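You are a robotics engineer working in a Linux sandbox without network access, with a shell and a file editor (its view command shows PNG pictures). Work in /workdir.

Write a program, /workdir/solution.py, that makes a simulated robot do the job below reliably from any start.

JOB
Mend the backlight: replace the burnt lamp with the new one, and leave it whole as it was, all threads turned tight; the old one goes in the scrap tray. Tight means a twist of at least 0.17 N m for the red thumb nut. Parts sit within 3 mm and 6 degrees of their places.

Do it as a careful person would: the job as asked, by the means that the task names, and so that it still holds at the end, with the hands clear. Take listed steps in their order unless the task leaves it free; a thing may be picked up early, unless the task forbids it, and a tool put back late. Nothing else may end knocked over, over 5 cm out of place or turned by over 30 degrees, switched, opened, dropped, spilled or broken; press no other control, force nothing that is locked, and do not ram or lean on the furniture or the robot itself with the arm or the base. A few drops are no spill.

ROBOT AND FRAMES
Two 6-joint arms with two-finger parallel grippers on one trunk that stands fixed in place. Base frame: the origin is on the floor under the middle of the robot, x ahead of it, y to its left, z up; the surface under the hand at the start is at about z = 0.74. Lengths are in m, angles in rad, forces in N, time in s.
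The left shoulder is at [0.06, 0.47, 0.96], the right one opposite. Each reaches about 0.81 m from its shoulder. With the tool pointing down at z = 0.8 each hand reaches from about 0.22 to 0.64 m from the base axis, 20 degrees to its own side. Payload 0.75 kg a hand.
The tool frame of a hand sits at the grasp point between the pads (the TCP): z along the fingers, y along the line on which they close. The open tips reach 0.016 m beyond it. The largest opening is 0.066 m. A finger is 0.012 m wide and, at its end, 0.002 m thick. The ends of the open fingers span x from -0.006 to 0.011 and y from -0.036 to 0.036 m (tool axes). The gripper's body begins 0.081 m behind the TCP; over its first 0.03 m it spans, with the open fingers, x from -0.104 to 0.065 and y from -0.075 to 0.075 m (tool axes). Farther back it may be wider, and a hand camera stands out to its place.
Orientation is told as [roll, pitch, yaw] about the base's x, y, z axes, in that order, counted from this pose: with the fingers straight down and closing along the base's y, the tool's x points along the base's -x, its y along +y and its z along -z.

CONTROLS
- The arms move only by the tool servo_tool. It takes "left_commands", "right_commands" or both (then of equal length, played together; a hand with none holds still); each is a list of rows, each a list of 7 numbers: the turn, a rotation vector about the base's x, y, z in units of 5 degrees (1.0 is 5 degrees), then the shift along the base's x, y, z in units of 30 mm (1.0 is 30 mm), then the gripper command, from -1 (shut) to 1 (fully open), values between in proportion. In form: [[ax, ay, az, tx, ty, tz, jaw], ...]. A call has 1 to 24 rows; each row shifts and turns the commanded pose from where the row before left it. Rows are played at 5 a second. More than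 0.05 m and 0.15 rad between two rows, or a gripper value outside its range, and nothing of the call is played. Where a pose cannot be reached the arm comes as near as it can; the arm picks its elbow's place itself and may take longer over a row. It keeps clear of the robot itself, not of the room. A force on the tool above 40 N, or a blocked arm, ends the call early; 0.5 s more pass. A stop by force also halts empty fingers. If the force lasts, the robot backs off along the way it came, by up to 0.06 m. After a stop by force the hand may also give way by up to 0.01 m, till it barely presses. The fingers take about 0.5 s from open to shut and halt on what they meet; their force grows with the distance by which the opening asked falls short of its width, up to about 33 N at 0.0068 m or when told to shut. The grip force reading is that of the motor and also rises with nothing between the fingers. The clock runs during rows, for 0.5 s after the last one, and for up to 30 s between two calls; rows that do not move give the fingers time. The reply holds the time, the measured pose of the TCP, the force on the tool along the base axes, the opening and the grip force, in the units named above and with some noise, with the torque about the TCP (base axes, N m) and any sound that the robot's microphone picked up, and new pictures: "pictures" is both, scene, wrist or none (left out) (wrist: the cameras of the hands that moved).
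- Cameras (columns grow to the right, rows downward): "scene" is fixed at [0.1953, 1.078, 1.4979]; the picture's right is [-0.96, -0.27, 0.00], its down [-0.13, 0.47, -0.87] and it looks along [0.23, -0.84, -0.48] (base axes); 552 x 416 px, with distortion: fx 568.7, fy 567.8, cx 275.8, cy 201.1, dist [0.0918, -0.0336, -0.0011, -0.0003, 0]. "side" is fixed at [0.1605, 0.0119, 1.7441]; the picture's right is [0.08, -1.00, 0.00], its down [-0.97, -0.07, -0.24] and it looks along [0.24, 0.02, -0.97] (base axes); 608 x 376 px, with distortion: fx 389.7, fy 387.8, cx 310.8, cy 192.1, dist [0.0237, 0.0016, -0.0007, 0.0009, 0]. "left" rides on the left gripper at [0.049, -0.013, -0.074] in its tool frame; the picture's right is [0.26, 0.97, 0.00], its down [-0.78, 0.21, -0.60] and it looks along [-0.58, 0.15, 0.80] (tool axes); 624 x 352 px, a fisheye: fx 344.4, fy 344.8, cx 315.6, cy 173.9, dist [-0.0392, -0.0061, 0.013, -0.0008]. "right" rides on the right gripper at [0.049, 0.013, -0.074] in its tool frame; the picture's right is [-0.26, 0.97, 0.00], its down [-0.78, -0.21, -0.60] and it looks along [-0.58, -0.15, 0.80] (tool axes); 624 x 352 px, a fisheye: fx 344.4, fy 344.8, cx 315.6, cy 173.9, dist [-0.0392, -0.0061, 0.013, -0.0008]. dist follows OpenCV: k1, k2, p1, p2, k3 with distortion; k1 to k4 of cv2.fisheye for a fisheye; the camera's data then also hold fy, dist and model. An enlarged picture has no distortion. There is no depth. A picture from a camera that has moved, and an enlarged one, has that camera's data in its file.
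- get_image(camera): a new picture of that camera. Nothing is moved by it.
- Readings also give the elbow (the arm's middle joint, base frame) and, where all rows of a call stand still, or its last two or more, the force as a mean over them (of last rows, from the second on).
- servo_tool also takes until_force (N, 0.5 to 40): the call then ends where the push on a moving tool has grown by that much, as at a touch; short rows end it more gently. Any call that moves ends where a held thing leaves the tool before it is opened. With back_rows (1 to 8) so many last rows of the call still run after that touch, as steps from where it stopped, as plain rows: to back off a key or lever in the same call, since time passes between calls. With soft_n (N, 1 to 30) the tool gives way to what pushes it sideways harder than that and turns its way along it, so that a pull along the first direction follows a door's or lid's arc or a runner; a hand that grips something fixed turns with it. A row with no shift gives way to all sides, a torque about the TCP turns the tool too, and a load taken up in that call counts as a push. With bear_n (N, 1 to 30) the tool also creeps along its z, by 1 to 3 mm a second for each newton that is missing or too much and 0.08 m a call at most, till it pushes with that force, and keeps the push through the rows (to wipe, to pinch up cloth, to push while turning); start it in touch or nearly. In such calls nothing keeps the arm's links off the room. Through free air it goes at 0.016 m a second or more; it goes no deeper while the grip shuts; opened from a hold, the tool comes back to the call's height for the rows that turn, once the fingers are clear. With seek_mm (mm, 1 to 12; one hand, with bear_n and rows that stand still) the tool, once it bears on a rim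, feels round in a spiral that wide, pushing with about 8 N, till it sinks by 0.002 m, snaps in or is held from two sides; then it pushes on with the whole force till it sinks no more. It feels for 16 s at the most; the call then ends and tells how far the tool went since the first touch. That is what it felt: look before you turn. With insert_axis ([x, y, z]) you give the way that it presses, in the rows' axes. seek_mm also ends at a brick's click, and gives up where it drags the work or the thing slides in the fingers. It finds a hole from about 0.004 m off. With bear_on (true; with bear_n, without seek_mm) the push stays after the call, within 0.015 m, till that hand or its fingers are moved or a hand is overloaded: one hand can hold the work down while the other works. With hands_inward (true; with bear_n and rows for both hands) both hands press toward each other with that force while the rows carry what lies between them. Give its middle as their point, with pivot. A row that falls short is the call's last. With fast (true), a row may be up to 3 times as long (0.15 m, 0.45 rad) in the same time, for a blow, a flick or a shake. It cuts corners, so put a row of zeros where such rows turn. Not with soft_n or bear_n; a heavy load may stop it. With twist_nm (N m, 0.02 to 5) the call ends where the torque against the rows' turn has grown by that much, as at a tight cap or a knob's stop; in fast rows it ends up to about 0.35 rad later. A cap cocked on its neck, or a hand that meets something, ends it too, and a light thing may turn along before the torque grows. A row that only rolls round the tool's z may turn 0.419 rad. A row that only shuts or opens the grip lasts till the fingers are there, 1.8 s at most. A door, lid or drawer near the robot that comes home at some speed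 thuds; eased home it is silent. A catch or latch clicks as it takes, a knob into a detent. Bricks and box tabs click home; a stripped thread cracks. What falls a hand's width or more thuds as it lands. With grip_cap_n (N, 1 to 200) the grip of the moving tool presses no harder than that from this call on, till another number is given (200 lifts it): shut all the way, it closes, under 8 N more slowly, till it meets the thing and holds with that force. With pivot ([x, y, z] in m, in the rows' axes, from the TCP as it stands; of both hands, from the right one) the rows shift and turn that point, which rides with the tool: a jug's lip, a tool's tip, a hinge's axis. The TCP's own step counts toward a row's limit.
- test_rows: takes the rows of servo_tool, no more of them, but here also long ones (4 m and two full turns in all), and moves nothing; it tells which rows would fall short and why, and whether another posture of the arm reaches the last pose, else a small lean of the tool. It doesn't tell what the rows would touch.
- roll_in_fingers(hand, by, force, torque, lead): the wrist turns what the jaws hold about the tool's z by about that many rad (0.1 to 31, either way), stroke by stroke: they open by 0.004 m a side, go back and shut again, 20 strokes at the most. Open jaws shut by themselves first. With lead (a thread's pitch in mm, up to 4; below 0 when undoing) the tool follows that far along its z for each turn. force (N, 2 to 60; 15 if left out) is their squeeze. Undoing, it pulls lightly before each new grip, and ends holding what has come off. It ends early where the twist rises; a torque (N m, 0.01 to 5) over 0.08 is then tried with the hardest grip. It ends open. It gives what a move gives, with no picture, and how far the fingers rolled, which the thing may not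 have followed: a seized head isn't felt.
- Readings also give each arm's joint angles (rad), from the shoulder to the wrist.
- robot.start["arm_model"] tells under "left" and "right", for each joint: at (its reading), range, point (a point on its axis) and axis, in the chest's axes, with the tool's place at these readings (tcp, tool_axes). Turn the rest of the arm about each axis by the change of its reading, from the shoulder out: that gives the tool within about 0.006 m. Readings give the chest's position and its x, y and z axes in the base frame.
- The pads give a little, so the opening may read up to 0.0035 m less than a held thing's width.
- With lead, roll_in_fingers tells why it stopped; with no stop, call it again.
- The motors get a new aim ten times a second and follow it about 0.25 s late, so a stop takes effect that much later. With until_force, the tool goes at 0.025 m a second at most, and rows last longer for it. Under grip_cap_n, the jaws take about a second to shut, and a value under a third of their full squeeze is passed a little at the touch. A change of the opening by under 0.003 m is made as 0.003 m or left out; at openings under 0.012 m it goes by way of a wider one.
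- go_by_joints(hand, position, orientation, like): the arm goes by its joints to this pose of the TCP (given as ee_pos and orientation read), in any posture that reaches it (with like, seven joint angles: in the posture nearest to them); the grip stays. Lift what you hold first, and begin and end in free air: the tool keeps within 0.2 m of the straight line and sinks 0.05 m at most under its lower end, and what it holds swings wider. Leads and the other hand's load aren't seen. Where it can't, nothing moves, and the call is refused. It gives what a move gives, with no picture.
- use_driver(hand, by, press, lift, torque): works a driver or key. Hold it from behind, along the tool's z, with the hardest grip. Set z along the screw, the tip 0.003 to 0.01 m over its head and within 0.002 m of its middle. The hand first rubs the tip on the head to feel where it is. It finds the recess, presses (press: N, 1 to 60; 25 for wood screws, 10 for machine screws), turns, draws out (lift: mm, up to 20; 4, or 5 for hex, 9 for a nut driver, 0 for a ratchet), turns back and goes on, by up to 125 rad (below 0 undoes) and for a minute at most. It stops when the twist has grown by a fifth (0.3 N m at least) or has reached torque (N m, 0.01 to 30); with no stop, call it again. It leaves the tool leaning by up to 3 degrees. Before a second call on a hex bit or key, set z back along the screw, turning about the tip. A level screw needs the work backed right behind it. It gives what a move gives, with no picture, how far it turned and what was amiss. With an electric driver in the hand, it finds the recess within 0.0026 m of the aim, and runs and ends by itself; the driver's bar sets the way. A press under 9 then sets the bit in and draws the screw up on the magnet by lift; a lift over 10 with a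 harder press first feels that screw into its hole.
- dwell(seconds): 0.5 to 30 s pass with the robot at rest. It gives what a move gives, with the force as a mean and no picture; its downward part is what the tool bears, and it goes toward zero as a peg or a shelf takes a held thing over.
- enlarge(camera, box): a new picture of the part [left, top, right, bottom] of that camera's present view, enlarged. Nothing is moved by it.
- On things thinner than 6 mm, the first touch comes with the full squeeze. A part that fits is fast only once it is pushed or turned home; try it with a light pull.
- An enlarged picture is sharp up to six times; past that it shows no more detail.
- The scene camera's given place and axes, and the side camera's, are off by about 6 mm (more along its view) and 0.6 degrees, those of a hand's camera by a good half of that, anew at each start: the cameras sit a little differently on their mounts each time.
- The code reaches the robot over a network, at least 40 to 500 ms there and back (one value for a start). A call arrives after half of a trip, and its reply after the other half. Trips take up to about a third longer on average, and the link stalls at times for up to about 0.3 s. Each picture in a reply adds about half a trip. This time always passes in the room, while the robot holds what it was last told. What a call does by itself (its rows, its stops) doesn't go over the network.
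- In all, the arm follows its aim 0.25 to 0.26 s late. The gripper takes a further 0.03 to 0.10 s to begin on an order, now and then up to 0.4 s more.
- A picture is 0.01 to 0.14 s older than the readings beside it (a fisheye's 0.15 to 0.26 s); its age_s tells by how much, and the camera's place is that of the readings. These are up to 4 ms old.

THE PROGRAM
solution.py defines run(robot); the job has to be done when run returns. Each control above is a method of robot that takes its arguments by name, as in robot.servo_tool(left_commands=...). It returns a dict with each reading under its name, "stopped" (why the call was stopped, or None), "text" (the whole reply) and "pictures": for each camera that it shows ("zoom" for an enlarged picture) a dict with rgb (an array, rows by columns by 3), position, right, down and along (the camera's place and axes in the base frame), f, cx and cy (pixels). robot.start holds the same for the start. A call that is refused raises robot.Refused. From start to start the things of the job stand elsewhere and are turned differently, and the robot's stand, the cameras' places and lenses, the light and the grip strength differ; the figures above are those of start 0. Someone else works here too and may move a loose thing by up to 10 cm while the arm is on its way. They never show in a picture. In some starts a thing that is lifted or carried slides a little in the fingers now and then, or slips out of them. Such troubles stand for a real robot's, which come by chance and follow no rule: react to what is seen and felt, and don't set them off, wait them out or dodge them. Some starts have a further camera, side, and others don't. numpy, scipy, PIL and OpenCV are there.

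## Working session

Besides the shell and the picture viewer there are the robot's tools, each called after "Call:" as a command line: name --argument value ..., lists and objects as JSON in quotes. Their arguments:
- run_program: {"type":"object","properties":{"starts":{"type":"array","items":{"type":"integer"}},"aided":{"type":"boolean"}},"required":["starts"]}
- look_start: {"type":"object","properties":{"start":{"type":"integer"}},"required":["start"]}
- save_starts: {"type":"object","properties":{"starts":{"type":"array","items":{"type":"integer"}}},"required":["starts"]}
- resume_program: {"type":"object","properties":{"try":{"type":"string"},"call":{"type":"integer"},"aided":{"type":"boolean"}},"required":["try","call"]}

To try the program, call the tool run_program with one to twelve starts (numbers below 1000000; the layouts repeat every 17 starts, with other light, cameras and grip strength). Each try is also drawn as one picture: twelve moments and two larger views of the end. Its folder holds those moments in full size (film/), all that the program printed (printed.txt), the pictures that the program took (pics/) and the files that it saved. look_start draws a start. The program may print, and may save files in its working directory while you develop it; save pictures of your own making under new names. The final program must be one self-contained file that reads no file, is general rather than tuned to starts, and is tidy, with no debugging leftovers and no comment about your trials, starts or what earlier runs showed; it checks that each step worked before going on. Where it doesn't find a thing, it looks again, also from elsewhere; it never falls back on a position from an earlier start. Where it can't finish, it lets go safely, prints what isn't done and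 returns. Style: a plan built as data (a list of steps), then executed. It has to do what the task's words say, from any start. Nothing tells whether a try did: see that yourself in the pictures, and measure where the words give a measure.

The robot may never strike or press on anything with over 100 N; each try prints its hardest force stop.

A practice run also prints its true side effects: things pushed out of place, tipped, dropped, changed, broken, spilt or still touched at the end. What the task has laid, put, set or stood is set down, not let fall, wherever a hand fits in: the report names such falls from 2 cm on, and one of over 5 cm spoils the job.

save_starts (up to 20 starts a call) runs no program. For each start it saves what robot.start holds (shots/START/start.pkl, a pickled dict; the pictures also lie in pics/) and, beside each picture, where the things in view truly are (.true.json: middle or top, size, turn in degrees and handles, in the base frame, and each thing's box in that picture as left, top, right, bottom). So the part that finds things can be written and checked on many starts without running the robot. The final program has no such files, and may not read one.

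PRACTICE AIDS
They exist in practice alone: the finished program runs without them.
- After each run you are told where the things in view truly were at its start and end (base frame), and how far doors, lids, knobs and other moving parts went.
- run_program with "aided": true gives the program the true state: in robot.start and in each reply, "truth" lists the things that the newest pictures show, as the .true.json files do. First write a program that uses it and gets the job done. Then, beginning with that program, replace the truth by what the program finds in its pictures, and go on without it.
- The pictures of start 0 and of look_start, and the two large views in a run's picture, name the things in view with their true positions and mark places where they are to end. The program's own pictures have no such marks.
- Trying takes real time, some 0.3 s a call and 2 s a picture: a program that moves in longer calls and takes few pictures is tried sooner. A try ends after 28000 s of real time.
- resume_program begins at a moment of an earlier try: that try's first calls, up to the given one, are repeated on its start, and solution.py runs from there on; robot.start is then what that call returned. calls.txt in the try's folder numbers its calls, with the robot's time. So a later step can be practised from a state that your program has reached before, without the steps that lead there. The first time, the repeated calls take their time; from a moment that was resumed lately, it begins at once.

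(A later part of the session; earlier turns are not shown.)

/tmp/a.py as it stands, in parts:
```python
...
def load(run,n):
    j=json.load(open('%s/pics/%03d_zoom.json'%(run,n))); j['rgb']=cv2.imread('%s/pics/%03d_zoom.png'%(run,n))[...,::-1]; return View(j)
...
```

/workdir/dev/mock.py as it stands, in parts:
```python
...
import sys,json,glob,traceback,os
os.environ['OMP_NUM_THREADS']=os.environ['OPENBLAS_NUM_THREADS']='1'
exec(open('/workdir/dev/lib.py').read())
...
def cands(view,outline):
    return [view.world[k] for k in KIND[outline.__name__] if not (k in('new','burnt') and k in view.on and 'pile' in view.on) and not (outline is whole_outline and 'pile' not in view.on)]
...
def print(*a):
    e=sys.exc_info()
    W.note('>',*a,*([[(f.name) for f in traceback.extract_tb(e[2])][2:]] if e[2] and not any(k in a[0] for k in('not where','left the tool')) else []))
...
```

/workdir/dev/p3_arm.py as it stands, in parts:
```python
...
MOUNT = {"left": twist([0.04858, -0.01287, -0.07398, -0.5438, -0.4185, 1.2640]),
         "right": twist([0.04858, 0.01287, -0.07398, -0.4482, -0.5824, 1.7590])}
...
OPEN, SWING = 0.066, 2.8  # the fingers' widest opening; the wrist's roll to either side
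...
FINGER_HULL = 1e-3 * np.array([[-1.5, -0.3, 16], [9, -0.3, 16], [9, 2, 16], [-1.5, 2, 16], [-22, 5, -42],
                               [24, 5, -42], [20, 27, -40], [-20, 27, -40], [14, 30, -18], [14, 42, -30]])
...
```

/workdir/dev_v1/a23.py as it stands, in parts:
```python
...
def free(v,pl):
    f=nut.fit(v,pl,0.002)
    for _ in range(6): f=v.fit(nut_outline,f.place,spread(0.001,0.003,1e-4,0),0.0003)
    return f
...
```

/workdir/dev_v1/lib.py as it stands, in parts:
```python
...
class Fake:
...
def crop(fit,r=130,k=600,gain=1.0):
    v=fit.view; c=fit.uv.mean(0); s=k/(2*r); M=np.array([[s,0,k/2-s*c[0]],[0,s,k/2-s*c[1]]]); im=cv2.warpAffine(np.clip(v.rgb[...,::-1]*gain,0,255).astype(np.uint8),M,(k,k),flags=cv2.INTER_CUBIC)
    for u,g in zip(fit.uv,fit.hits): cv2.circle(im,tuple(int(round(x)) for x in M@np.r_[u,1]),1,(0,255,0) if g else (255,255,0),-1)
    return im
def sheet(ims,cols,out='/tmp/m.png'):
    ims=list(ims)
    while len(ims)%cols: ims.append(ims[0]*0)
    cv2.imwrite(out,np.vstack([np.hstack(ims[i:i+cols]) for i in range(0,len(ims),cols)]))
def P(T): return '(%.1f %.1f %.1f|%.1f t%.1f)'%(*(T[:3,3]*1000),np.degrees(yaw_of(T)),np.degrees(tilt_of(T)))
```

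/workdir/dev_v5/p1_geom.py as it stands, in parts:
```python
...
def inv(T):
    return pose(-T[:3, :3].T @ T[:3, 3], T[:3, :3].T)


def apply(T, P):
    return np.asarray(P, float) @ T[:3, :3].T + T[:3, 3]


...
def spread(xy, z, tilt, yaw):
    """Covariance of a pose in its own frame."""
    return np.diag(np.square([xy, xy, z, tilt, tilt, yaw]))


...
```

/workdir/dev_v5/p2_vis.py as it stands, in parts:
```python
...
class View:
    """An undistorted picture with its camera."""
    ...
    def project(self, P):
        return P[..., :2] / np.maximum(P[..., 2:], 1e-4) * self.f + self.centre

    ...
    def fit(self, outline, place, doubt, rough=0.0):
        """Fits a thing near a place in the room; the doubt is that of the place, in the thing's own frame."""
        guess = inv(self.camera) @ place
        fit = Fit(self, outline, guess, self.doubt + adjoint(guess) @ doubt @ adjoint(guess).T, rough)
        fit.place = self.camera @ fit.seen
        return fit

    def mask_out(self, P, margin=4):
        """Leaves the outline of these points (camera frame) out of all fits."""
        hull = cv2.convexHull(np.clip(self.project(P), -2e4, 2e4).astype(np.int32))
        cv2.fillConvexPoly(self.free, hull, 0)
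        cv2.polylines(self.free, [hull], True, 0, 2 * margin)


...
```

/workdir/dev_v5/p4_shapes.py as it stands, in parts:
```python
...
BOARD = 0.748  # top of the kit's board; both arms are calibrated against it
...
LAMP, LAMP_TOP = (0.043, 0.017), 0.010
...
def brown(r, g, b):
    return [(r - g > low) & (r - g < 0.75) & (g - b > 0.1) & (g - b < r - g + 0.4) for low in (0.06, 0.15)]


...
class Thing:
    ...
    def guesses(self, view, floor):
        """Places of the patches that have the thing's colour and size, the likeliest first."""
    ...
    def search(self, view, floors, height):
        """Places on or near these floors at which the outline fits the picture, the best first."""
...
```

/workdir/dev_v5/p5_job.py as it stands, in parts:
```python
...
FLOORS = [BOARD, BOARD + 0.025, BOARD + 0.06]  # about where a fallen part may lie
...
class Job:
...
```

View /tmp/m53.png

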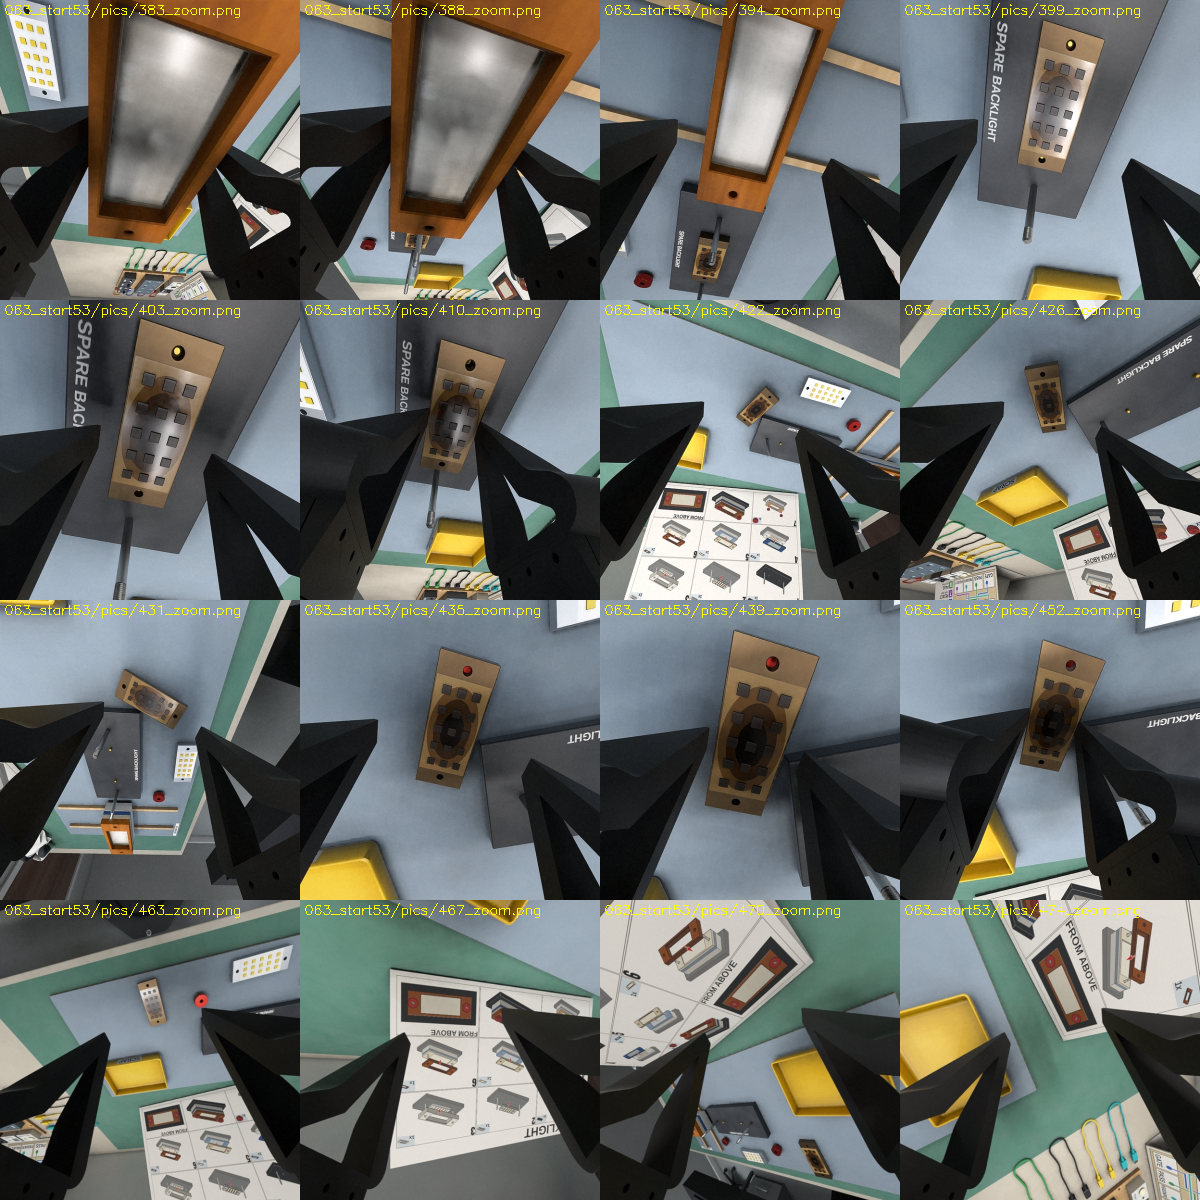

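```bash
cd /workdir; cat dev/replay.py; cat dev/p2_vis.py; for n in 463 467 470 474; do cat runs/063_start53/pics/${n}_zoom.json | tr -d '\n ' | cut -c1-330; echo; done; python3 - <<'E'
import json,glob
for f in sorted(glob.glob('/workdir/shots/53/pics/*side.true.json')):
    j=json.load(open(f))
    for t in (j if isinstance(j,list) else j['things']): print({k:v for k,v in t.items() if k!='box'})
E
```

```text
"""rebuilds the program's state of a clean run from its pictures: replay.py run start last_call step out"""
import sys,json,os,glob
run_,start,last,step_=os.path.abspath(sys.argv[1]),int(sys.argv[2]),int(sys.argv[3]),int(sys.argv[4])
os.makedirs('/tmp/rp',exist_ok=True); os.chdir('/tmp/rp')
exec(open('/workdir/dev/lib.py').read()); exec(open('/workdir/dev/dbg2.py').read()); VERBOSE=2
calls=[l.split() for l in open(run_+'/calls.txt')]; E=[int(c[0]) for c in calls if c[-1]=='enlarge']
Z=sorted(glob.glob(run_+'/pics/*_zoom.json'),key=lambda f:int(os.path.basename(f).split('_')[0])); assert len(E)==len(Z)
class End(BaseException): pass
class R:
    class Refused(Exception): pass
    def __init__(s):
        s.start=pickle.load(open('/workdir/shots/%d/start.pkl'%start,'rb')); s.A={}; s.k=0; s.n=0; s.gw=0; s.calls=[]
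        for side in ('left','right'):
            a=Arm(Fake(s.start),side); a.c=a._hold(a.q); a.T=a._chain(a.c)[0]; a.w=OPEN; s.A[side]=a
    def reply(s):
        r=dict(stopped=None)
        for side,a in s.A.items():
            T=a._chain(a.q)[0]
            r.update({side+'_gripper_width':a.w,side+'_ft_torque':[0,0,0.3],side+'_ft_force':[0,0,0],side+'_joint angles':np.insert(a.q,2,0).tolist(),side+'_ee_pos':T[:3,3].tolist(),side+'_orientation':Rotation.from_matrix((T@DOWN)[:3,:3]).as_euler('xyz').tolist()})
        return r
    def settle(s,a):
        want=a.c-(a._hold(a.q)-a.q); P_=PLAY*a._load(a.q); a.q=np.clip(a.q,want-P_,want+P_)
    def servo_tool(s,**k):
        (key,rows),=k.items(); a=s.A[key[:-9]]
        for r in rows:
            if any(r[:6]):
                a.T=pose(a.T[:3,3]+0.03*np.array(r[3:6]),rotmat(np.radians(5)*np.array(r[:3]))@a.T[:3,:3]); a.c=a.solve(a.T,a.c,False); s.settle(a)
            o=(r[6]+1)/2*OPEN; a.w=s.gw if o<0.002 else o
        return s.reply()
    def go_by_joints(s,hand,position,orientation,like):
        a=s.A[hand]; a.c=np.array(like)[JOINTS]; a.T=a._chain(a.c)[0]; s.settle(a); return s.reply()
    def enlarge(s,camera,box):
        if s.k>=len(E) or E[s.k]>last: raise End
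        j=json.load(open(Z[s.k])); j['rgb']=cv2.imread(Z[s.k][:-4]+'png')[...,::-1]; s.n=E[s.k]; s.k+=1
        arm=getattr(job,camera); T=View(j).camera@inv(MOUNT[camera]); m=gap(arm._chain(arm.q)[0],T)
        if norm(m[:3])>0.012 or norm(m[3:])>0.06: say('far from the record at',s.n,mm(m[:3]),dg(m[3:]))
        arm.q=arm.solve(T,arm.q,False); s.A[camera].q=arm.q.copy()
        return dict(pictures=dict(zoom=j))
robot=R(); job=Job(robot)
_sh,_pi=Job.shut,Job.pinch
def sh(s,arm,thing,grip): robot.gw=2*min(thing.half[1],PLATE[1])-0.001; _sh(s,arm,thing,grip)
def pi(s,*a): robot.gw=0.023; _pi(s,*a)
Job.shut,Job.pinch=sh,pi
Arm.land=lambda s,goal: s.press(goal,0.0)
try:
    for number,(what,step,*names) in enumerate(PLAN):
        print('==',number,'#%d'%robot.n,what); job.attempt(what,step,names)
except End: pass
robot.n=last; snap(job,'replay',step_); say('state at step',number,'picture',E[robot.k-1],'->/tmp/rp/state_replay.pkl')


# ---------------------------------------------------------------- pictures

CUES = {  # from the logarithms of red, green and blue: greater on the thing than beside it
    "warm": lambda r, g, b: r - b,
    "red": lambda r, g, b: 1.5 * (r - g),
    "tan": lambda r, g, b: 2.4 * (r - g) - 0.8 * (g - b) - 1.5 * np.maximum(g - b - 0.35, 0),
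    "light": lambda r, g, b: 1.5 * g,
    "dark": lambda r, g, b: -g,
    "black": lambda r, g, b: -np.maximum(np.maximum(r, g), np.maximum(b, np.log(62))),
    "slate": lambda r, g, b: 1.5 * (r - b) - g,
}


def sample(image, uv):
    flat = uv.reshape(len(uv), -1, 2).astype(np.float32)
    out = cv2.remap(image, flat[..., 0], flat[..., 1], cv2.INTER_LINEAR, borderMode=cv2.BORDER_REPLICATE)
    return out.reshape(uv.shape[:-1] + image.shape[2:])


class View:
    """An undistorted picture with its camera."""

    def __init__(self, picture):
        self.rgb = picture["rgb"].astype(np.float32)
        self.f = picture["f"]
        self.centre = np.array([picture["cx"], picture["cy"]])
        axes = np.column_stack([picture[k] for k in ("right", "down", "along")])
        self.camera = pose(picture["position"], Rotation.from_matrix(axes).as_matrix())
        self.doubt = spread(0.008, 0.012, 0.012, 0.012)
        self.free = np.ones(self.rgb.shape[:2], np.uint8)
        self.logs = np.log(cv2.GaussianBlur(self.rgb, (0, 0), 0.8) + 12)

    def project(self, P):
        return P[..., :2] / np.maximum(P[..., 2:], 1e-4) * self.f + self.centre

    def cue(self, name):
        return CUES[name](*cv2.split(self.logs))

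    def sees(self, uv):
        inside = (uv > 4).all(-1) & (uv < np.array(self.free.shape[::-1]) - 5).all(-1)
        inside[inside] = self.free[uv[inside, 1].astype(int), uv[inside, 0].astype(int)] > 0
        return inside

    def fit(self, outline, place, doubt, rough=0.0):
        """Fits a thing near a place in the room; the doubt is that of the place, in the thing's own frame."""
        guess = inv(self.camera) @ place
        fit = Fit(self, outline, guess, self.doubt + adjoint(guess) @ doubt @ adjoint(guess).T, rough)
        fit.place = self.camera @ fit.seen
        return fit

    def mask_out(self, P, margin=4):
        """Leaves the outline of these points (camera frame) out of all fits."""
        hull = cv2.convexHull(np.clip(self.project(P), -2e4, 2e4).astype(np.int32))
        cv2.fillConvexPoly(self.free, hull, 0)
        cv2.polylines(self.free, [hull], True, 0, 2 * margin)


# An outline is a list of (cue, points, tangents, outward normals) in the thing's frame.

def line_edge(cue, a, b, outward, step=0.002):
    a, b = np.array(a, float), np.array(b, float)
    n = max(2, int(norm(b - a) / step))
    P = a + ((np.arange(n) + 0.5) / n)[:, None] * (b - a)
    return cue, P, np.tile((b - a) / norm(b - a), (n, 1)), np.tile(np.array(outward, float), (n, 1))


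def silhouette(P, outward, low, high, bevel, eye):
    """Moves points of a plan to where the bevelled wall over them ends, as seen from the eye."""
    corners = np.array([(-bevel, high), (0, high - bevel), (0, low + bevel), (-bevel, low)])
    Q = P * [1, 1, 0] + corners[:, None, :1] * outward + corners[:, None, 1:] * [0, 0, 1]
    out = ((Q - eye) * outward).sum(2) / np.maximum(eye[2] - Q[..., 2], 1e-3)
    return Q[out.argmax(0), np.arange(len(P))]


def box_edges(cue, half, low, high, eye, bevel=0.0, hole=False, walls=True, centre=(0, 0), step=0.0025):
    """Outline of an upright block, or of a window; without walls, only where its top ends it."""
    edges = []
    for axis in (0, 1):
        for side in (-1, 1):
            along, outward = np.zeros((2, 3))
            along[1 - axis], outward[axis] = half[1 - axis] - 0.001 - bevel, -side if hole else side
            mid = np.r_[centre, 0] + side * half[axis] * np.abs(outward)
            if walls or (eye - mid) @ outward < 0:
                mid = silhouette(mid[None], outward[None], low, high, bevel, eye)[0]
                edges.append(line_edge(cue, mid - along, mid + along, outward, step))
    return edges


def round_edge(cue, centre, radius, low, high, eye, bevel=0.0, hole=False, n=40):
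    """Outline of an upright cylinder, or of a bore."""
    a = (np.arange(n) + 0.5) * 2 * np.pi / n
    radial = np.column_stack([np.cos(a), np.sin(a), np.zeros(n)])
    outward = -radial if hole else radial
    P = silhouette(np.r_[centre, 0] + radius * radial, outward, low, high, bevel, eye)
    return cue, P, np.cross([0, 0, 1], radial), outward


def unhidden(edges, eye, blocks):
    """Drops the points that blocks, given as (low corner, high corner), hide from the eye."""
    kept = []
    for cue, P, tangent, outward in edges:
        seen = np.ones(len(P), bool)
        for Q in (P, P + 0.001 * outward):
            ray = np.where(np.abs(eye - Q) < 1e-9, 1e-9, eye - Q)
            for low, high in blocks:
                a, b = (np.add(low, 3e-4) - Q) / ray, (np.subtract(high, 3e-4) - Q) / ray
                enter, leave = np.minimum(a, b).max(1), np.maximum(a, b).min(1)
                seen &= ~((enter < leave) & (leave > 0) & (enter < 1))
        kept.append((cue, P[seen], tangent[seen], outward[seen]))
    return kept


class Fit:
    """Fits an outline to a picture. `seen` is the thing's pose in the camera's frame."""

    def __init__(self, view, outline, guess, doubt, rough=0.0):
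        self.view, self.outline, self.guess, self.doubt = view, outline, guess, doubt
        self.seen, self.left, self.share, self.count = guess, doubt, 0.0, 0
        self.cues, self.eye = {}, inv(guess)[:3, 3]
        if not self._lay_out():
            return
        J = self._slopes()
        reach = 3 * np.sqrt(np.einsum("ij,jk,ik->i", J, doubt, J).mean())
        if reach > 9:
            self._search(min(reach, 90))
        slack = rough * view.f / max(guess[2, 3], 0.05)
        for span in (10, 7, 5, 3, 3):
            if span < reach + 3 and self._lay_out():
                self._solve(*self._find_edges(span + slack), span / 2.5 + 2 * slack)
        if self._lay_out():
            target, weight = self._find_edges(3 + slack)
            miss = ((target - self.uv) * self.normal).sum(1)
            self.hits = (np.abs(miss) < 1.2 + slack) & (weight > 0.3)
            self.share, self.count = self.hits.mean(), int(self.hits.sum())

    def good(self, share=0.55, count=25):
        return self.share >= share and self.count >= count

    def _lay_out(self):
        """Projects the outline; keeps the points that the picture shows."""
        view, T = self.view, self.seen
        if norm(inv(T)[:3, 3] - self.eye) > 0.003:  # not sooner, or an edge right under the eye would come and go
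            self.eye = inv(T)[:3, 3]
        edges = self.outline(self.eye)
        names = np.concatenate([[e[0]] * len(e[1]) for e in edges])
        P, tangent, outward = (np.vstack([e[i] for e in edges]) for i in (1, 2, 3))
        uv = view.project(apply(T, P))
        along = view.project(apply(T, P + 1e-4 * tangent)) - uv
        normal = along[:, ::-1] * [1, -1] / (np.linalg.norm(along, axis=1, keepdims=True) + 1e-12)
        normal *= np.sign(((view.project(apply(T, P + 1e-4 * outward)) - uv) * normal).sum(1, keepdims=True))
        keep = view.sees(uv) & (apply(T, P)[:, 2] > 0.015)
        self.names, self.P, self.uv, self.normal = names[keep], P[keep], uv[keep], normal[keep]
        for name in set(self.names) - set(self.cues):
            self.cues[name] = view.cue(name)
        return keep.sum() >= 8

    def _slopes(self):
        """How far each edge point moves along its normal per small motion of the thing."""
        Q = apply(self.seen, self.P)
        g = self.view.f / Q[:, 2:] * np.column_stack([self.normal, -(self.normal * Q[:, :2]).sum(1) / Q[:, 2]])
        return np.hstack([g, np.cross(Q, g)])

    def _search(self, reach):
        """Slides, turns and scales the outline over the blurred picture."""
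        steps = np.arange(-reach, reach + 1, 3.0)
        slides = np.stack(np.meshgrid(steps, steps), -1).reshape(-1, 2)
        free = cv2.erode(self.view.free, np.ones((7, 7), np.uint8))[..., None]
        slopes = {name: np.dstack(np.gradient(cv2.GaussianBlur(image, (0, 0), 3))[::-1]) * free
                  for name, image in self.cues.items()}
        pick = np.arange(len(self.P)) % (1 + len(self.P) // 160) == 0
        middle, best = self.uv.mean(0), (-np.inf,)
        turns = np.linspace(-1, 1, 7) * min(0.14, 3 * np.sqrt(np.trace(self.doubt[3:, 3:]) / 2))
        for angle in turns:
            for scale in (0.94, 1.0, 1.06) if reach > 25 else (1.0,):
                moved = scale * (self.uv - middle) @ rotmat((0, 0, angle))[:2, :2].T + middle
                score = -0.02 * np.square(slides / reach).sum(1) * pick.sum() / 10
                for name, slope in slopes.items():
                    k = pick & (self.names == name)
                    if k.any():
                        fall = -(sample(slope, moved[k] + slides[:, None]) * self.normal[k]).sum(2)
                        score = score + np.clip(fall, -0.03, 0.07).sum(1)
                if score.max() > best[0]:
                    best = score.max(), moved + slides[score.argmax()]
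        self._solve(best[1], np.ones(len(self.P)), 30, noise=1.0)

    def _find_edges(self, span):
        steps = np.arange(-span - 1, span + 1.01, 0.5)
        sideways = np.arange(-2, 3)[:, None] * (self.normal[:, ::-1] * [1, -1])[:, None, None]
        grid = self.uv[:, None, None] + steps[:, None, None] * self.normal[:, None, None] + sideways
        profile = np.zeros(grid.shape[:2])
        for name, image in self.cues.items():
            if (self.names == name).any():
                profile[self.names == name] = sample(image, grid[self.names == name]).mean(2)
        fall, at = profile[:, :-4] - profile[:, 4:], steps[2:-2]
        best = (np.minimum(fall, 0.5) + 0.1 * fall - 0.1 * (at / span) ** 2).argmax(1)
        offset, strength = at[best], fall[np.arange(len(best)), best]
        if span <= 3:
            colour = sample(self.view.rgb, grid).mean(2)
            change = np.square(colour[:, 2:] - colour[:, :-2]).sum(2) * (np.abs(steps[1:-1] - offset[:, None]) < 1.6)
            offset = (change * steps[1:-1]).sum(1) / (change.sum(1) + 1e-9)
        return self.uv + offset[:, None] * self.normal, np.clip(strength / 0.2 - 0.25, 0, 1)

    def _solve(self, target, weight, scale, noise=None):
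        prior = np.linalg.inv(self.doubt)
        noise = noise or 1.0 + scale / 2  # px; neighbours share their errors
        for _ in range(5):
            miss = ((target - self.view.project(apply(self.seen, self.P))) * self.normal).sum(1)
            w = weight / (1 + (miss / scale) ** 2) ** 2 / noise ** 2
            J = self._slopes()
            self.left = np.linalg.inv(J.T @ (J * w[:, None]) + prior)
            step = self.left @ (J.T @ (w * miss) + prior @ untwist(self.guess @ inv(self.seen)))
            self.seen = twist(step) @ self.seen
{"position":[0.252,0.012,1.0353],"right":[0.2182,0.9759,-0.0044],"down":[0.7854,-0.1729,0.5944],"along":[0.5793,-0.1331,-0.8042],"f":308.3,"cx":319.2,"cy":308.2,"age_s":0.234}

{"position":[0.5315,-0.1305,0.9521],"right":[-0.407,0.9058,0.118],"down":[0.4446,0.0836,0.8918],"along":[0.7979,0.4154,-0.4367],"f":308.3,"cx":319.2,"cy":308.2,"age_s":0.224}

{"position":[0.6381,-0.1597,0.984],"right":[-0.4262,-0.7529,-0.5015],"down":[-0.8964,0.2769,0.3461],"along":[-0.1216,0.597,-0.793],"f":308.3,"cx":319.2,"cy":308.2,"age_s":0.249}

{"position":[0.5964,-0.0664,0.9926],"right":[0.8883,-0.3138,0.3353],"down":[-0.3861,-0.9056,0.1754],"along":[0.2486,-0.2853,-0.9257],"f":308.3,"cx":319.2,"cy":308.2,"age_s":0.234}

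{'name': 'new lamp', 'centre': [0.342, -0.13, 0.753], 'size': [0.086, 0.034, 0.01], 'yaw': -7.0, 'tilt': 0, 'foot_top_z': [0.748, 0.758]}
{'name': 'white reflector', 'centre': [0.475, 0.14, 0.774], 'size': [0.16, 0.056, 0.02], 'yaw': -90.0, 'tilt': 0, 'foot_top_z': [0.764, 0.784]}
{'name': 'blue diffuser frame', 'centre': [0.475, 0.14, 0.788], 'size': [0.16, 0.056, 0.008], 'yaw': -90.0, 'tilt': 0, 'foot_top_z': [0.784, 0.792]}
{'name': 'opal pane', 'centre': [0.475, 0.14, 0.796], 'size': [0.16, 0.056, 0.008], 'yaw': -90.0, 'tilt': 0, 'foot_top_z': [0.792, 0.8]}
{'name': 'wooden field frame', 'centre': [0.475, 0.14, 0.806], 'size': [0.16, 0.056, 0.012], 'yaw': -90.0, 'tilt': 0, 'foot_top_z': [0.8, 0.812]}
{'name': 'red thumb nut', 'centre': [0.475, 0.208, 0.819], 'size': [0.024, 0.024, 0.014], 'yaw': -90.0, 'tilt': 0, 'foot_top_z': [0.812, 0.826]}
{'name': 'red thumb nut', 'centre': [0.475, 0.072, 0.819], 'size': [0.024, 0.024, 0.014], 'yaw': -90.0, 'tilt': 0, 'foot_top_z': [0.812, 0.826]}
{'name': 'scrap tray', 'top': [0.52, -0.095, 0.752], 'size': [0.142, 0.102], 'yaw': 90.0}
{'name': 'scrap tray', 'centre': [0.52, -0.095, 0.76], 'size': [0.15, 0.11, 0.025], 'yaw': -90.0, 'tilt': 0, 'foot_top_z': [0.748, 0.773]}
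{'name': 'backlight base', 'centre': [0.475, 0.14, 0.786], 'size': [0.19, 0.09, 0.075], 'yaw': -90.0, 'tilt': 0, 'foot_top_z': [0.748, 0.823]}
{'name': 'repair kit board', 'centre': [0.45, 0.14, 0.748], 'size': [0.68, 0.32, 0.016], 'yaw': -90.0, 'tilt': 0, 'foot_top_z': [0.74, 0.756]}
```

View /workdir/runs/063_start53/pics/463_zoom.png

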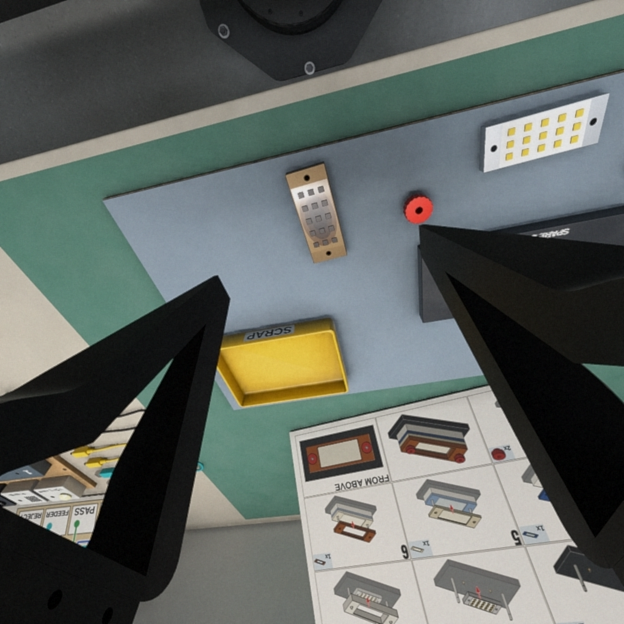

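```bash
cd /workdir; cat > /tmp/t53.py <<'E'
import json
exec(open('/workdir/dev/lib.py').read())
st=pickle.load(open('/workdir/shots/53/start.pkl','rb'))
job=Job(Fake(st))
def lv(n,side='right',w=OPEN):
    j=json.load(open('/workdir/runs/063_start53/pics/%d_zoom.json'%n)); j['rgb']=cv2.imread('/workdir/runs/063_start53/pics/%d_zoom.png'%n)[...,::-1]
    v=View(j)
    for s in (-1,1): v.mask_out(apply(inv(MOUNT[side]),(FINGER_HULL+[0,w/2,0])*[1,s,1]))
    return v
t=job.burnt; t.lost=True; t.askew=True
v=lv(463)
for floor in FLOORS:
    for g in t.guesses(v,floor):
        f=t.fit(v,t.fit(v,g,0.005,0.012).place,0.002,0.012)
        print(floor,P(g),'->',P(f.place),round(f.share,2),f.count, v.project(f.seen[:3,3]).round())
L=t.search(v,FLOORS,0.012)
print([P(p) for p in L])
ims=[]
place=L[0]
doubt=spread(0.012,0.02,0.15,0.08)
for n in (467,470,474):
    w=lv(n); f=w.fit(t.outline,w.fit(t.outline,place,doubt).place,doubt/4); print(n,P(f.place),f.share,f.count)
    if f.count: ims.append(crop(f,130,400))
sheet(ims,3)
E
python3 /tmp/t53.py
```

```text
0.808 (664.1 71.7 808.0|62.2 t0.0) -> (658.9 69.4 812.2|63.7 t2.9) 0.57 44 [429. 442.]
0.808 (623.1 -473.0 808.0|124.4 t0.0) -> (635.9 -466.0 854.4|123.9 t5.8) 0.31 24 [ 46. 506.]
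0.808 (502.1 -139.5 808.0|25.4 t0.0) -> (494.9 -141.9 784.8|23.7 t11.6) 0.33 16 [237. 366.]
0.808 (650.5 -52.2 808.0|99.0 t0.0) -> (664.0 -56.1 808.7|99.1 t13.6) 0.62 48 [337. 452.]
['(664.0 -56.1 808.7|99.1 t13.6)', '(658.9 69.4 812.2|63.7 t2.9)']
467 (677.7 -66.9 801.9|99.0 t6.9) 0.6966292134831461 62
470 (686.6 -64.3 793.6|97.5 t12.7) 0.5974025974025974 46
474 (681.1 -59.4 803.4|99.4 t19.7) 0.48360655737704916 59
```

```bash
cd /workdir; cat > /tmp/t53b.py <<'E'
exec(open('/tmp/t53.py').read().split("v=lv(463)")[0])
v=lv(463)
r,g,b=cv2.split(v.logs)
for name,(x,y) in dict(board=(260,220),board2=(380,250),end=(300,172),end2=(338,252),glare=(318,200),glare2=(305,200),mid=(325,235),edge=(334,215),edge2=(301,215),new=(495,130),newmid=(545,135),base=(430,300),mat=(150,350),leaf=(400,540)).items():
    print(name,v.rgb[y,x],'r-g %.2f g-b %.2f'%(r[y,x]-g[y,x],g[y,x]-b[y,x]))
ms=brown(r,g,b)+[(r-g>0.0)&(r-b>0.0),(r-g>0.03)&(g-b>-0.02)&(g-b<r-g+0.4)&(r-g<0.75)]
sheet([cv2.resize(cv2.cvtColor(m.astype(np.uint8)*255,cv2.COLOR_GRAY2BGR)[50:450,220:620],(400,400)) for m in ms],4)
import glob,json
for s in range(17):
    T={}
    for f in glob.glob('/workdir/shots/%d/pics/*.true.json'%s):
        j=json.load(open(f))
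        for t_ in (j if isinstance(j,list) else j['things']):
            if 'centre' in t_: T[t_['name']]=t_
    L=T.get('backlight leaflet'); print(s,T['repair kit board']['centre'],T['repair kit board']['yaw'],L and (L['centre'],L['size'],L['yaw'],L['tilt']), [k for k in T if k not in('new lamp','white reflector','blue diffuser frame','opal pane','wooden field frame','red thumb nut','scrap tray','backlight base','repair kit board','backlight leaflet')])
E
python3 /tmp/t53b.py
```

```text
board [131. 143. 154.] r-g -0.08 g-b -0.07
board2 [125. 136. 146.] r-g -0.07 g-b -0.06
end [152. 127.  97.] r-g 0.16 g-b 0.24
end2 [151. 125.  92.] r-g 0.17 g-b 0.28
glare [171. 164. 162.] r-g 0.04 g-b 0.01
glare2 [215. 205. 200.] r-g 0.04 g-b 0.02
mid [107.  94.  89.] r-g 0.11 g-b 0.05
edge [157. 139. 125.] r-g 0.11 g-b 0.10
edge2 [172. 157. 143.] r-g 0.09 g-b 0.08
new [214. 216. 219.] r-g -0.01 g-b -0.01
newmid [215. 194.  95.] r-g 0.08 g-b 0.58
base [74. 76. 78.] r-g -0.02 g-b -0.02
mat [13. 14. 16.] r-g -0.04 g-b -0.06
leaf [211. 206. 200.] r-g 0.02 g-b 0.03
0 [0.45, 0.14, 0.748] -90.0 None []
1 [0.4, 0.04, 0.748] -90.0 ([0.695, 0.087, 0.873], [0.42, 0.193, 0.265], -88.0, 0) []
2 [0.45, 0.14, 0.748] -90.0 ([0.748, 0.089, 0.873], [0.42, 0.193, 0.265], -81.0, 0) []
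3 [0.4, 0.14, 0.748] -90.0 ([0.686, 0.075, 0.873], [0.42, 0.193, 0.265], -91.0, 0) ['checkered cloth']
4 [0.4, 0.14, 0.748] -90.0 ([0.675, 0.18, 0.873], [0.42, 0.193, 0.265], -90.0, 0) []
5 [0.45, 0.04, 0.748] -90.0 ([0.747, 0.069, 0.873], [0.42, 0.193, 0.265], -86.0, 0) []
6 [0.45, 0.04, 0.748] -90.0 ([0.742, 0.014, 0.873], [0.42, 0.193, 0.265], -85.0, 0) []
7 [0.45, 0.04, 0.748] -90.0 ([0.743, 0.041, 0.873], [0.42, 0.193, 0.265], -83.0, 0) []
8 [0.45, 0.04, 0.748] -90.0 ([0.755, 0.021, 0.873], [0.42, 0.193, 0.265], -78.0, 0) []
9 [0.45, 0.09, 0.748] -90.0 ([0.739, 0.056, 0.873], [0.42, 0.193, 0.265], -92.0, 0) []
10 [0.4, 0.04, 0.748] -90.0 ([0.701, 0.056, 0.873], [0.42, 0.193, 0.265], -97.0, 0) []
11 [0.45, 0.14, 0.748] -90.0 None []
12 [0.45, 0.04, 0.748] -90.0 ([0.736, 0.066, 0.873], [0.42, 0.193, 0.265], -91.0, 0) []
13 [0.45, 0.14, 0.748] -90.0 None []
14 [0.45, 0.04, 0.748] -90.0 ([0.725, 0.013, 0.873], [0.42, 0.193, 0.265], -89.0, 0) []
15 [0.4, 0.04, 0.748] -90.0 ([0.691, 0.036, 0.873], [0.42, 0.193, 0.265], -87.0, 0) []
16 [0.45, 0.04, 0.748] -90.0 None []
```

View /tmp/m.png

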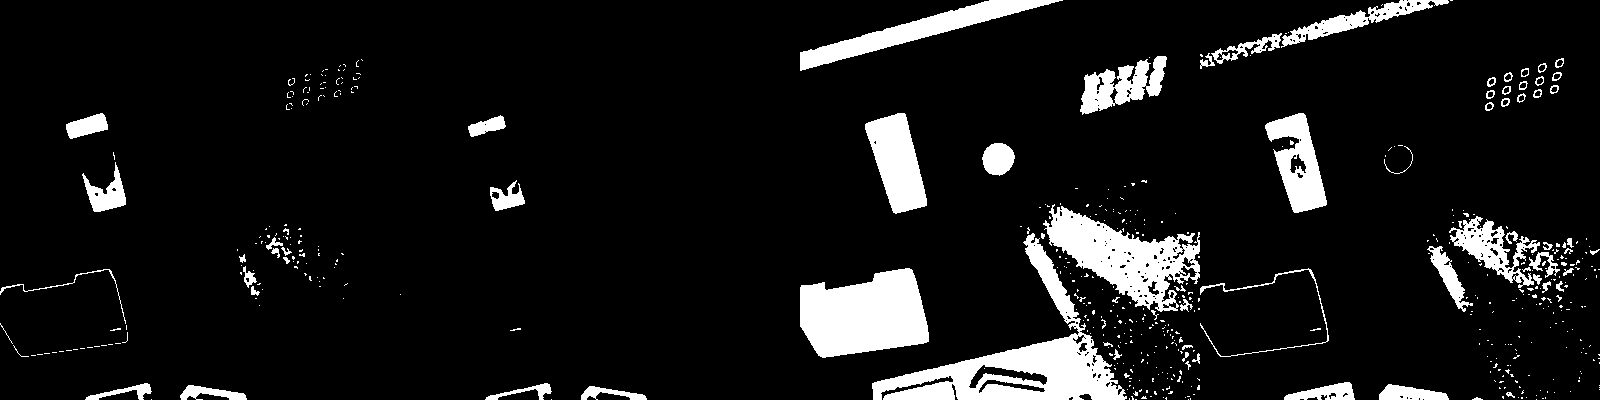

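```bash
cd /workdir; cat > /tmp/e1.py <<'E'
from rep import F
f=F('p4_shapes.py')
f('''def red(r, g, b):''','''def scorched(r, g, b):
    """Brown, or the faint warmth that is left of it in a glare."""
    faint = [(r - g > low) & (r - g < 0.75) & (g - b > low - 0.05) & (g - b < r - g + 0.4) for low in (-0.01, 0.03, 0.07)]
    return brown(r, g, b) + faint


def red(r, g, b):''')
f=F('p5_job.py')
f('''burnt_outline, brown, LAMP''','''burnt_outline, scorched, LAMP''')
E
python3 /tmp/e1.py 2>&1 || PYTHONPATH=/workdir python3 /tmp/e1.py
cat > /tmp/t53c.py <<'E'
import os
os.environ['OMP_NUM_THREADS']=os.environ['OPENBLAS_NUM_THREADS']='1'
import json,glob,multiprocessing,time
exec(open('/workdir/dev/lib.py').read())
cv2.setNumThreads(1)
st=pickle.load(open('/workdir/shots/53/start.pkl','rb'))
job=Job(Fake(st)); t=job.burnt; t.lost=True; t.askew=True
def one(f):
    j=json.load(open(f)); j['rgb']=cv2.imread(f[:-4]+'png')[...,::-1]; v=View(j); out=[]
    for side in ('left','right'):
        for s in (-1,1): v.mask_out(apply(inv(MOUNT[side]),(FINGER_HULL+[0,OPEN/2,0])*[1,s,1]),0)
    v.free[:]=np.maximum(v.free,(v.rgb.max(2)>70).astype(np.uint8))
    for p in t.search(v,FLOORS,0.012):
        fit=t.fit(v,p,0.002,0.004)
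        if fit.count:
            im=crop(fit,70,160); cv2.putText(im,'%s %s'%(f.split('/')[-3][-2:],os.path.basename(f)[:3]),(2,12),0,0.4,(0,255,255)); cv2.putText(im,'%.2f x%.2f z%d'%(fit.share,p[0,3],(p[2,3]-BOARD)*1000),(2,154),0,0.4,(0,255,255)); out.append(im)
    return out
F=[]
for run in sorted(glob.glob('/workdir/runs/06[03]_*')+glob.glob('/workdir/runs/058_*')):
    Z=sorted(glob.glob(run+'/pics/*_zoom.json'),key=lambda f:int(os.path.basename(f).split('_')[0]))
    Z=[f for f in Z if (lambda j:abs(j['f']-308.3)<1 and j['position'][2]>0.93)(json.load(open(f)))]
    F+=Z[2:7]+Z[14:][-5:]
print(len(F),os.cpu_count()); t0=time.time()
with multiprocessing.Pool(2) as p: R=p.map(one,F)
ims=[i for r in R for i in r]; print(len(ims),time.time()-t0); sheet(ims,9)
E
python3 /tmp/t53c.py; python3 /tmp/t53.py
```

```text
117 2
271 100.76671767234802
0.748 (350.3 -12.2 748.0|3.4 t0.0) -> (351.1 -12.5 748.2|3.3 t2.4) 1.0 77 [318. 214.]
0.748 (324.0 169.5 748.0|91.7 t0.0) -> (323.5 174.1 748.9|92.4 t1.3) 0.42 32 [535. 133.]
0.748 (188.0 -143.8 748.0|74.9 t0.0) -> (184.3 -144.8 754.3|74.6 t1.5) 0.16 4 [72. 22.]
0.748 (363.2 -11.4 748.0|2.6 t0.0) -> (351.4 -12.6 747.3|3.4 t3.0) 1.0 77 [318. 215.]
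0.773 (341.6 -10.1 773.0|3.6 t0.0) -> (349.1 -11.7 753.2|2.9 t0.9) 0.99 76 [318. 214.]
0.773 (656.0 -573.5 773.0|90.0 t0.0) -> (637.8 -590.3 813.8|89.3 t4.0) 0.27 8 [ -2. 485.]
0.773 (317.8 155.5 773.0|90.0 t0.0) -> (318.8 165.5 762.9|90.5 t8.0) 0.39 30 [534. 132.]
0.773 (666.1 -538.3 773.0|138.0 t0.0) -> (677.5 -537.9 776.8|136.5 t8.3) 0.24 13 [ 61. 469.]
0.773 (194.1 -131.2 773.0|77.5 t0.0) -> (178.6 -163.9 776.8|82.1 t4.2) 0.0 0 [15. 13.]
0.808 (664.1 71.7 808.0|62.2 t0.0) -> (658.9 69.4 812.2|63.7 t2.9) 0.57 44 [429. 442.]
0.808 (329.1 -7.0 808.0|3.1 t0.0) -> (335.7 -7.9 780.8|2.0 t3.9) 0.74 57 [319. 209.]
0.808 (623.1 -473.0 808.0|124.4 t0.0) -> (635.9 -466.0 854.4|123.9 t5.8) 0.31 24 [ 46. 506.]
0.808 (502.1 -139.5 808.0|25.4 t0.0) -> (494.9 -141.9 784.8|23.7 t11.6) 0.33 16 [237. 366.]
0.808 (650.9 -52.2 808.0|98.1 t0.0) -> (664.5 -56.4 808.4|98.2 t13.8) 0.64 49 [337. 452.]
['(351.1 -12.5 748.2|3.3 t2.4)', '(664.5 -56.4 808.4|98.2 t13.8)', '(658.9 69.4 812.2|63.7 t2.9)']
467 (351.1 -12.5 748.2|3.3 t2.4) 0.0 0
470 (344.9 -11.1 752.8|3.0 t0.2) 0.948051948051948 73
474 (351.1 -12.5 748.2|3.3 t2.4) 0.0 0
```

```bash
cd /workdir; python3 - <<'E'
import cv2,numpy as np
im=cv2.imread('/tmp/m.png'); print(im.shape)
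E
```

```text
(400, 1200, 3)
```

```bash
cd /workdir; sed -i 's/out.append(im)/out.append((fit.share,p,im,f))/; s/^ims=.*$/ims=[i for r in R for i in r]; pickle.dump(ims,open("\/tmp\/cands.pkl","wb"))/' /tmp/t53c.py; python3 /tmp/t53c.py; python3 - <<'E'
exec(open('/workdir/dev/lib.py').read())
C=pickle.load(open('/tmp/cands.pkl','rb'))
C=sorted([c for c in C if c[1][0,3]<0.61],key=lambda c:-c[0]); print(len(C))
sheet([c[2] for c in C[:90]],10,'/tmp/c.png')
E
```

```text
117 2
166
```

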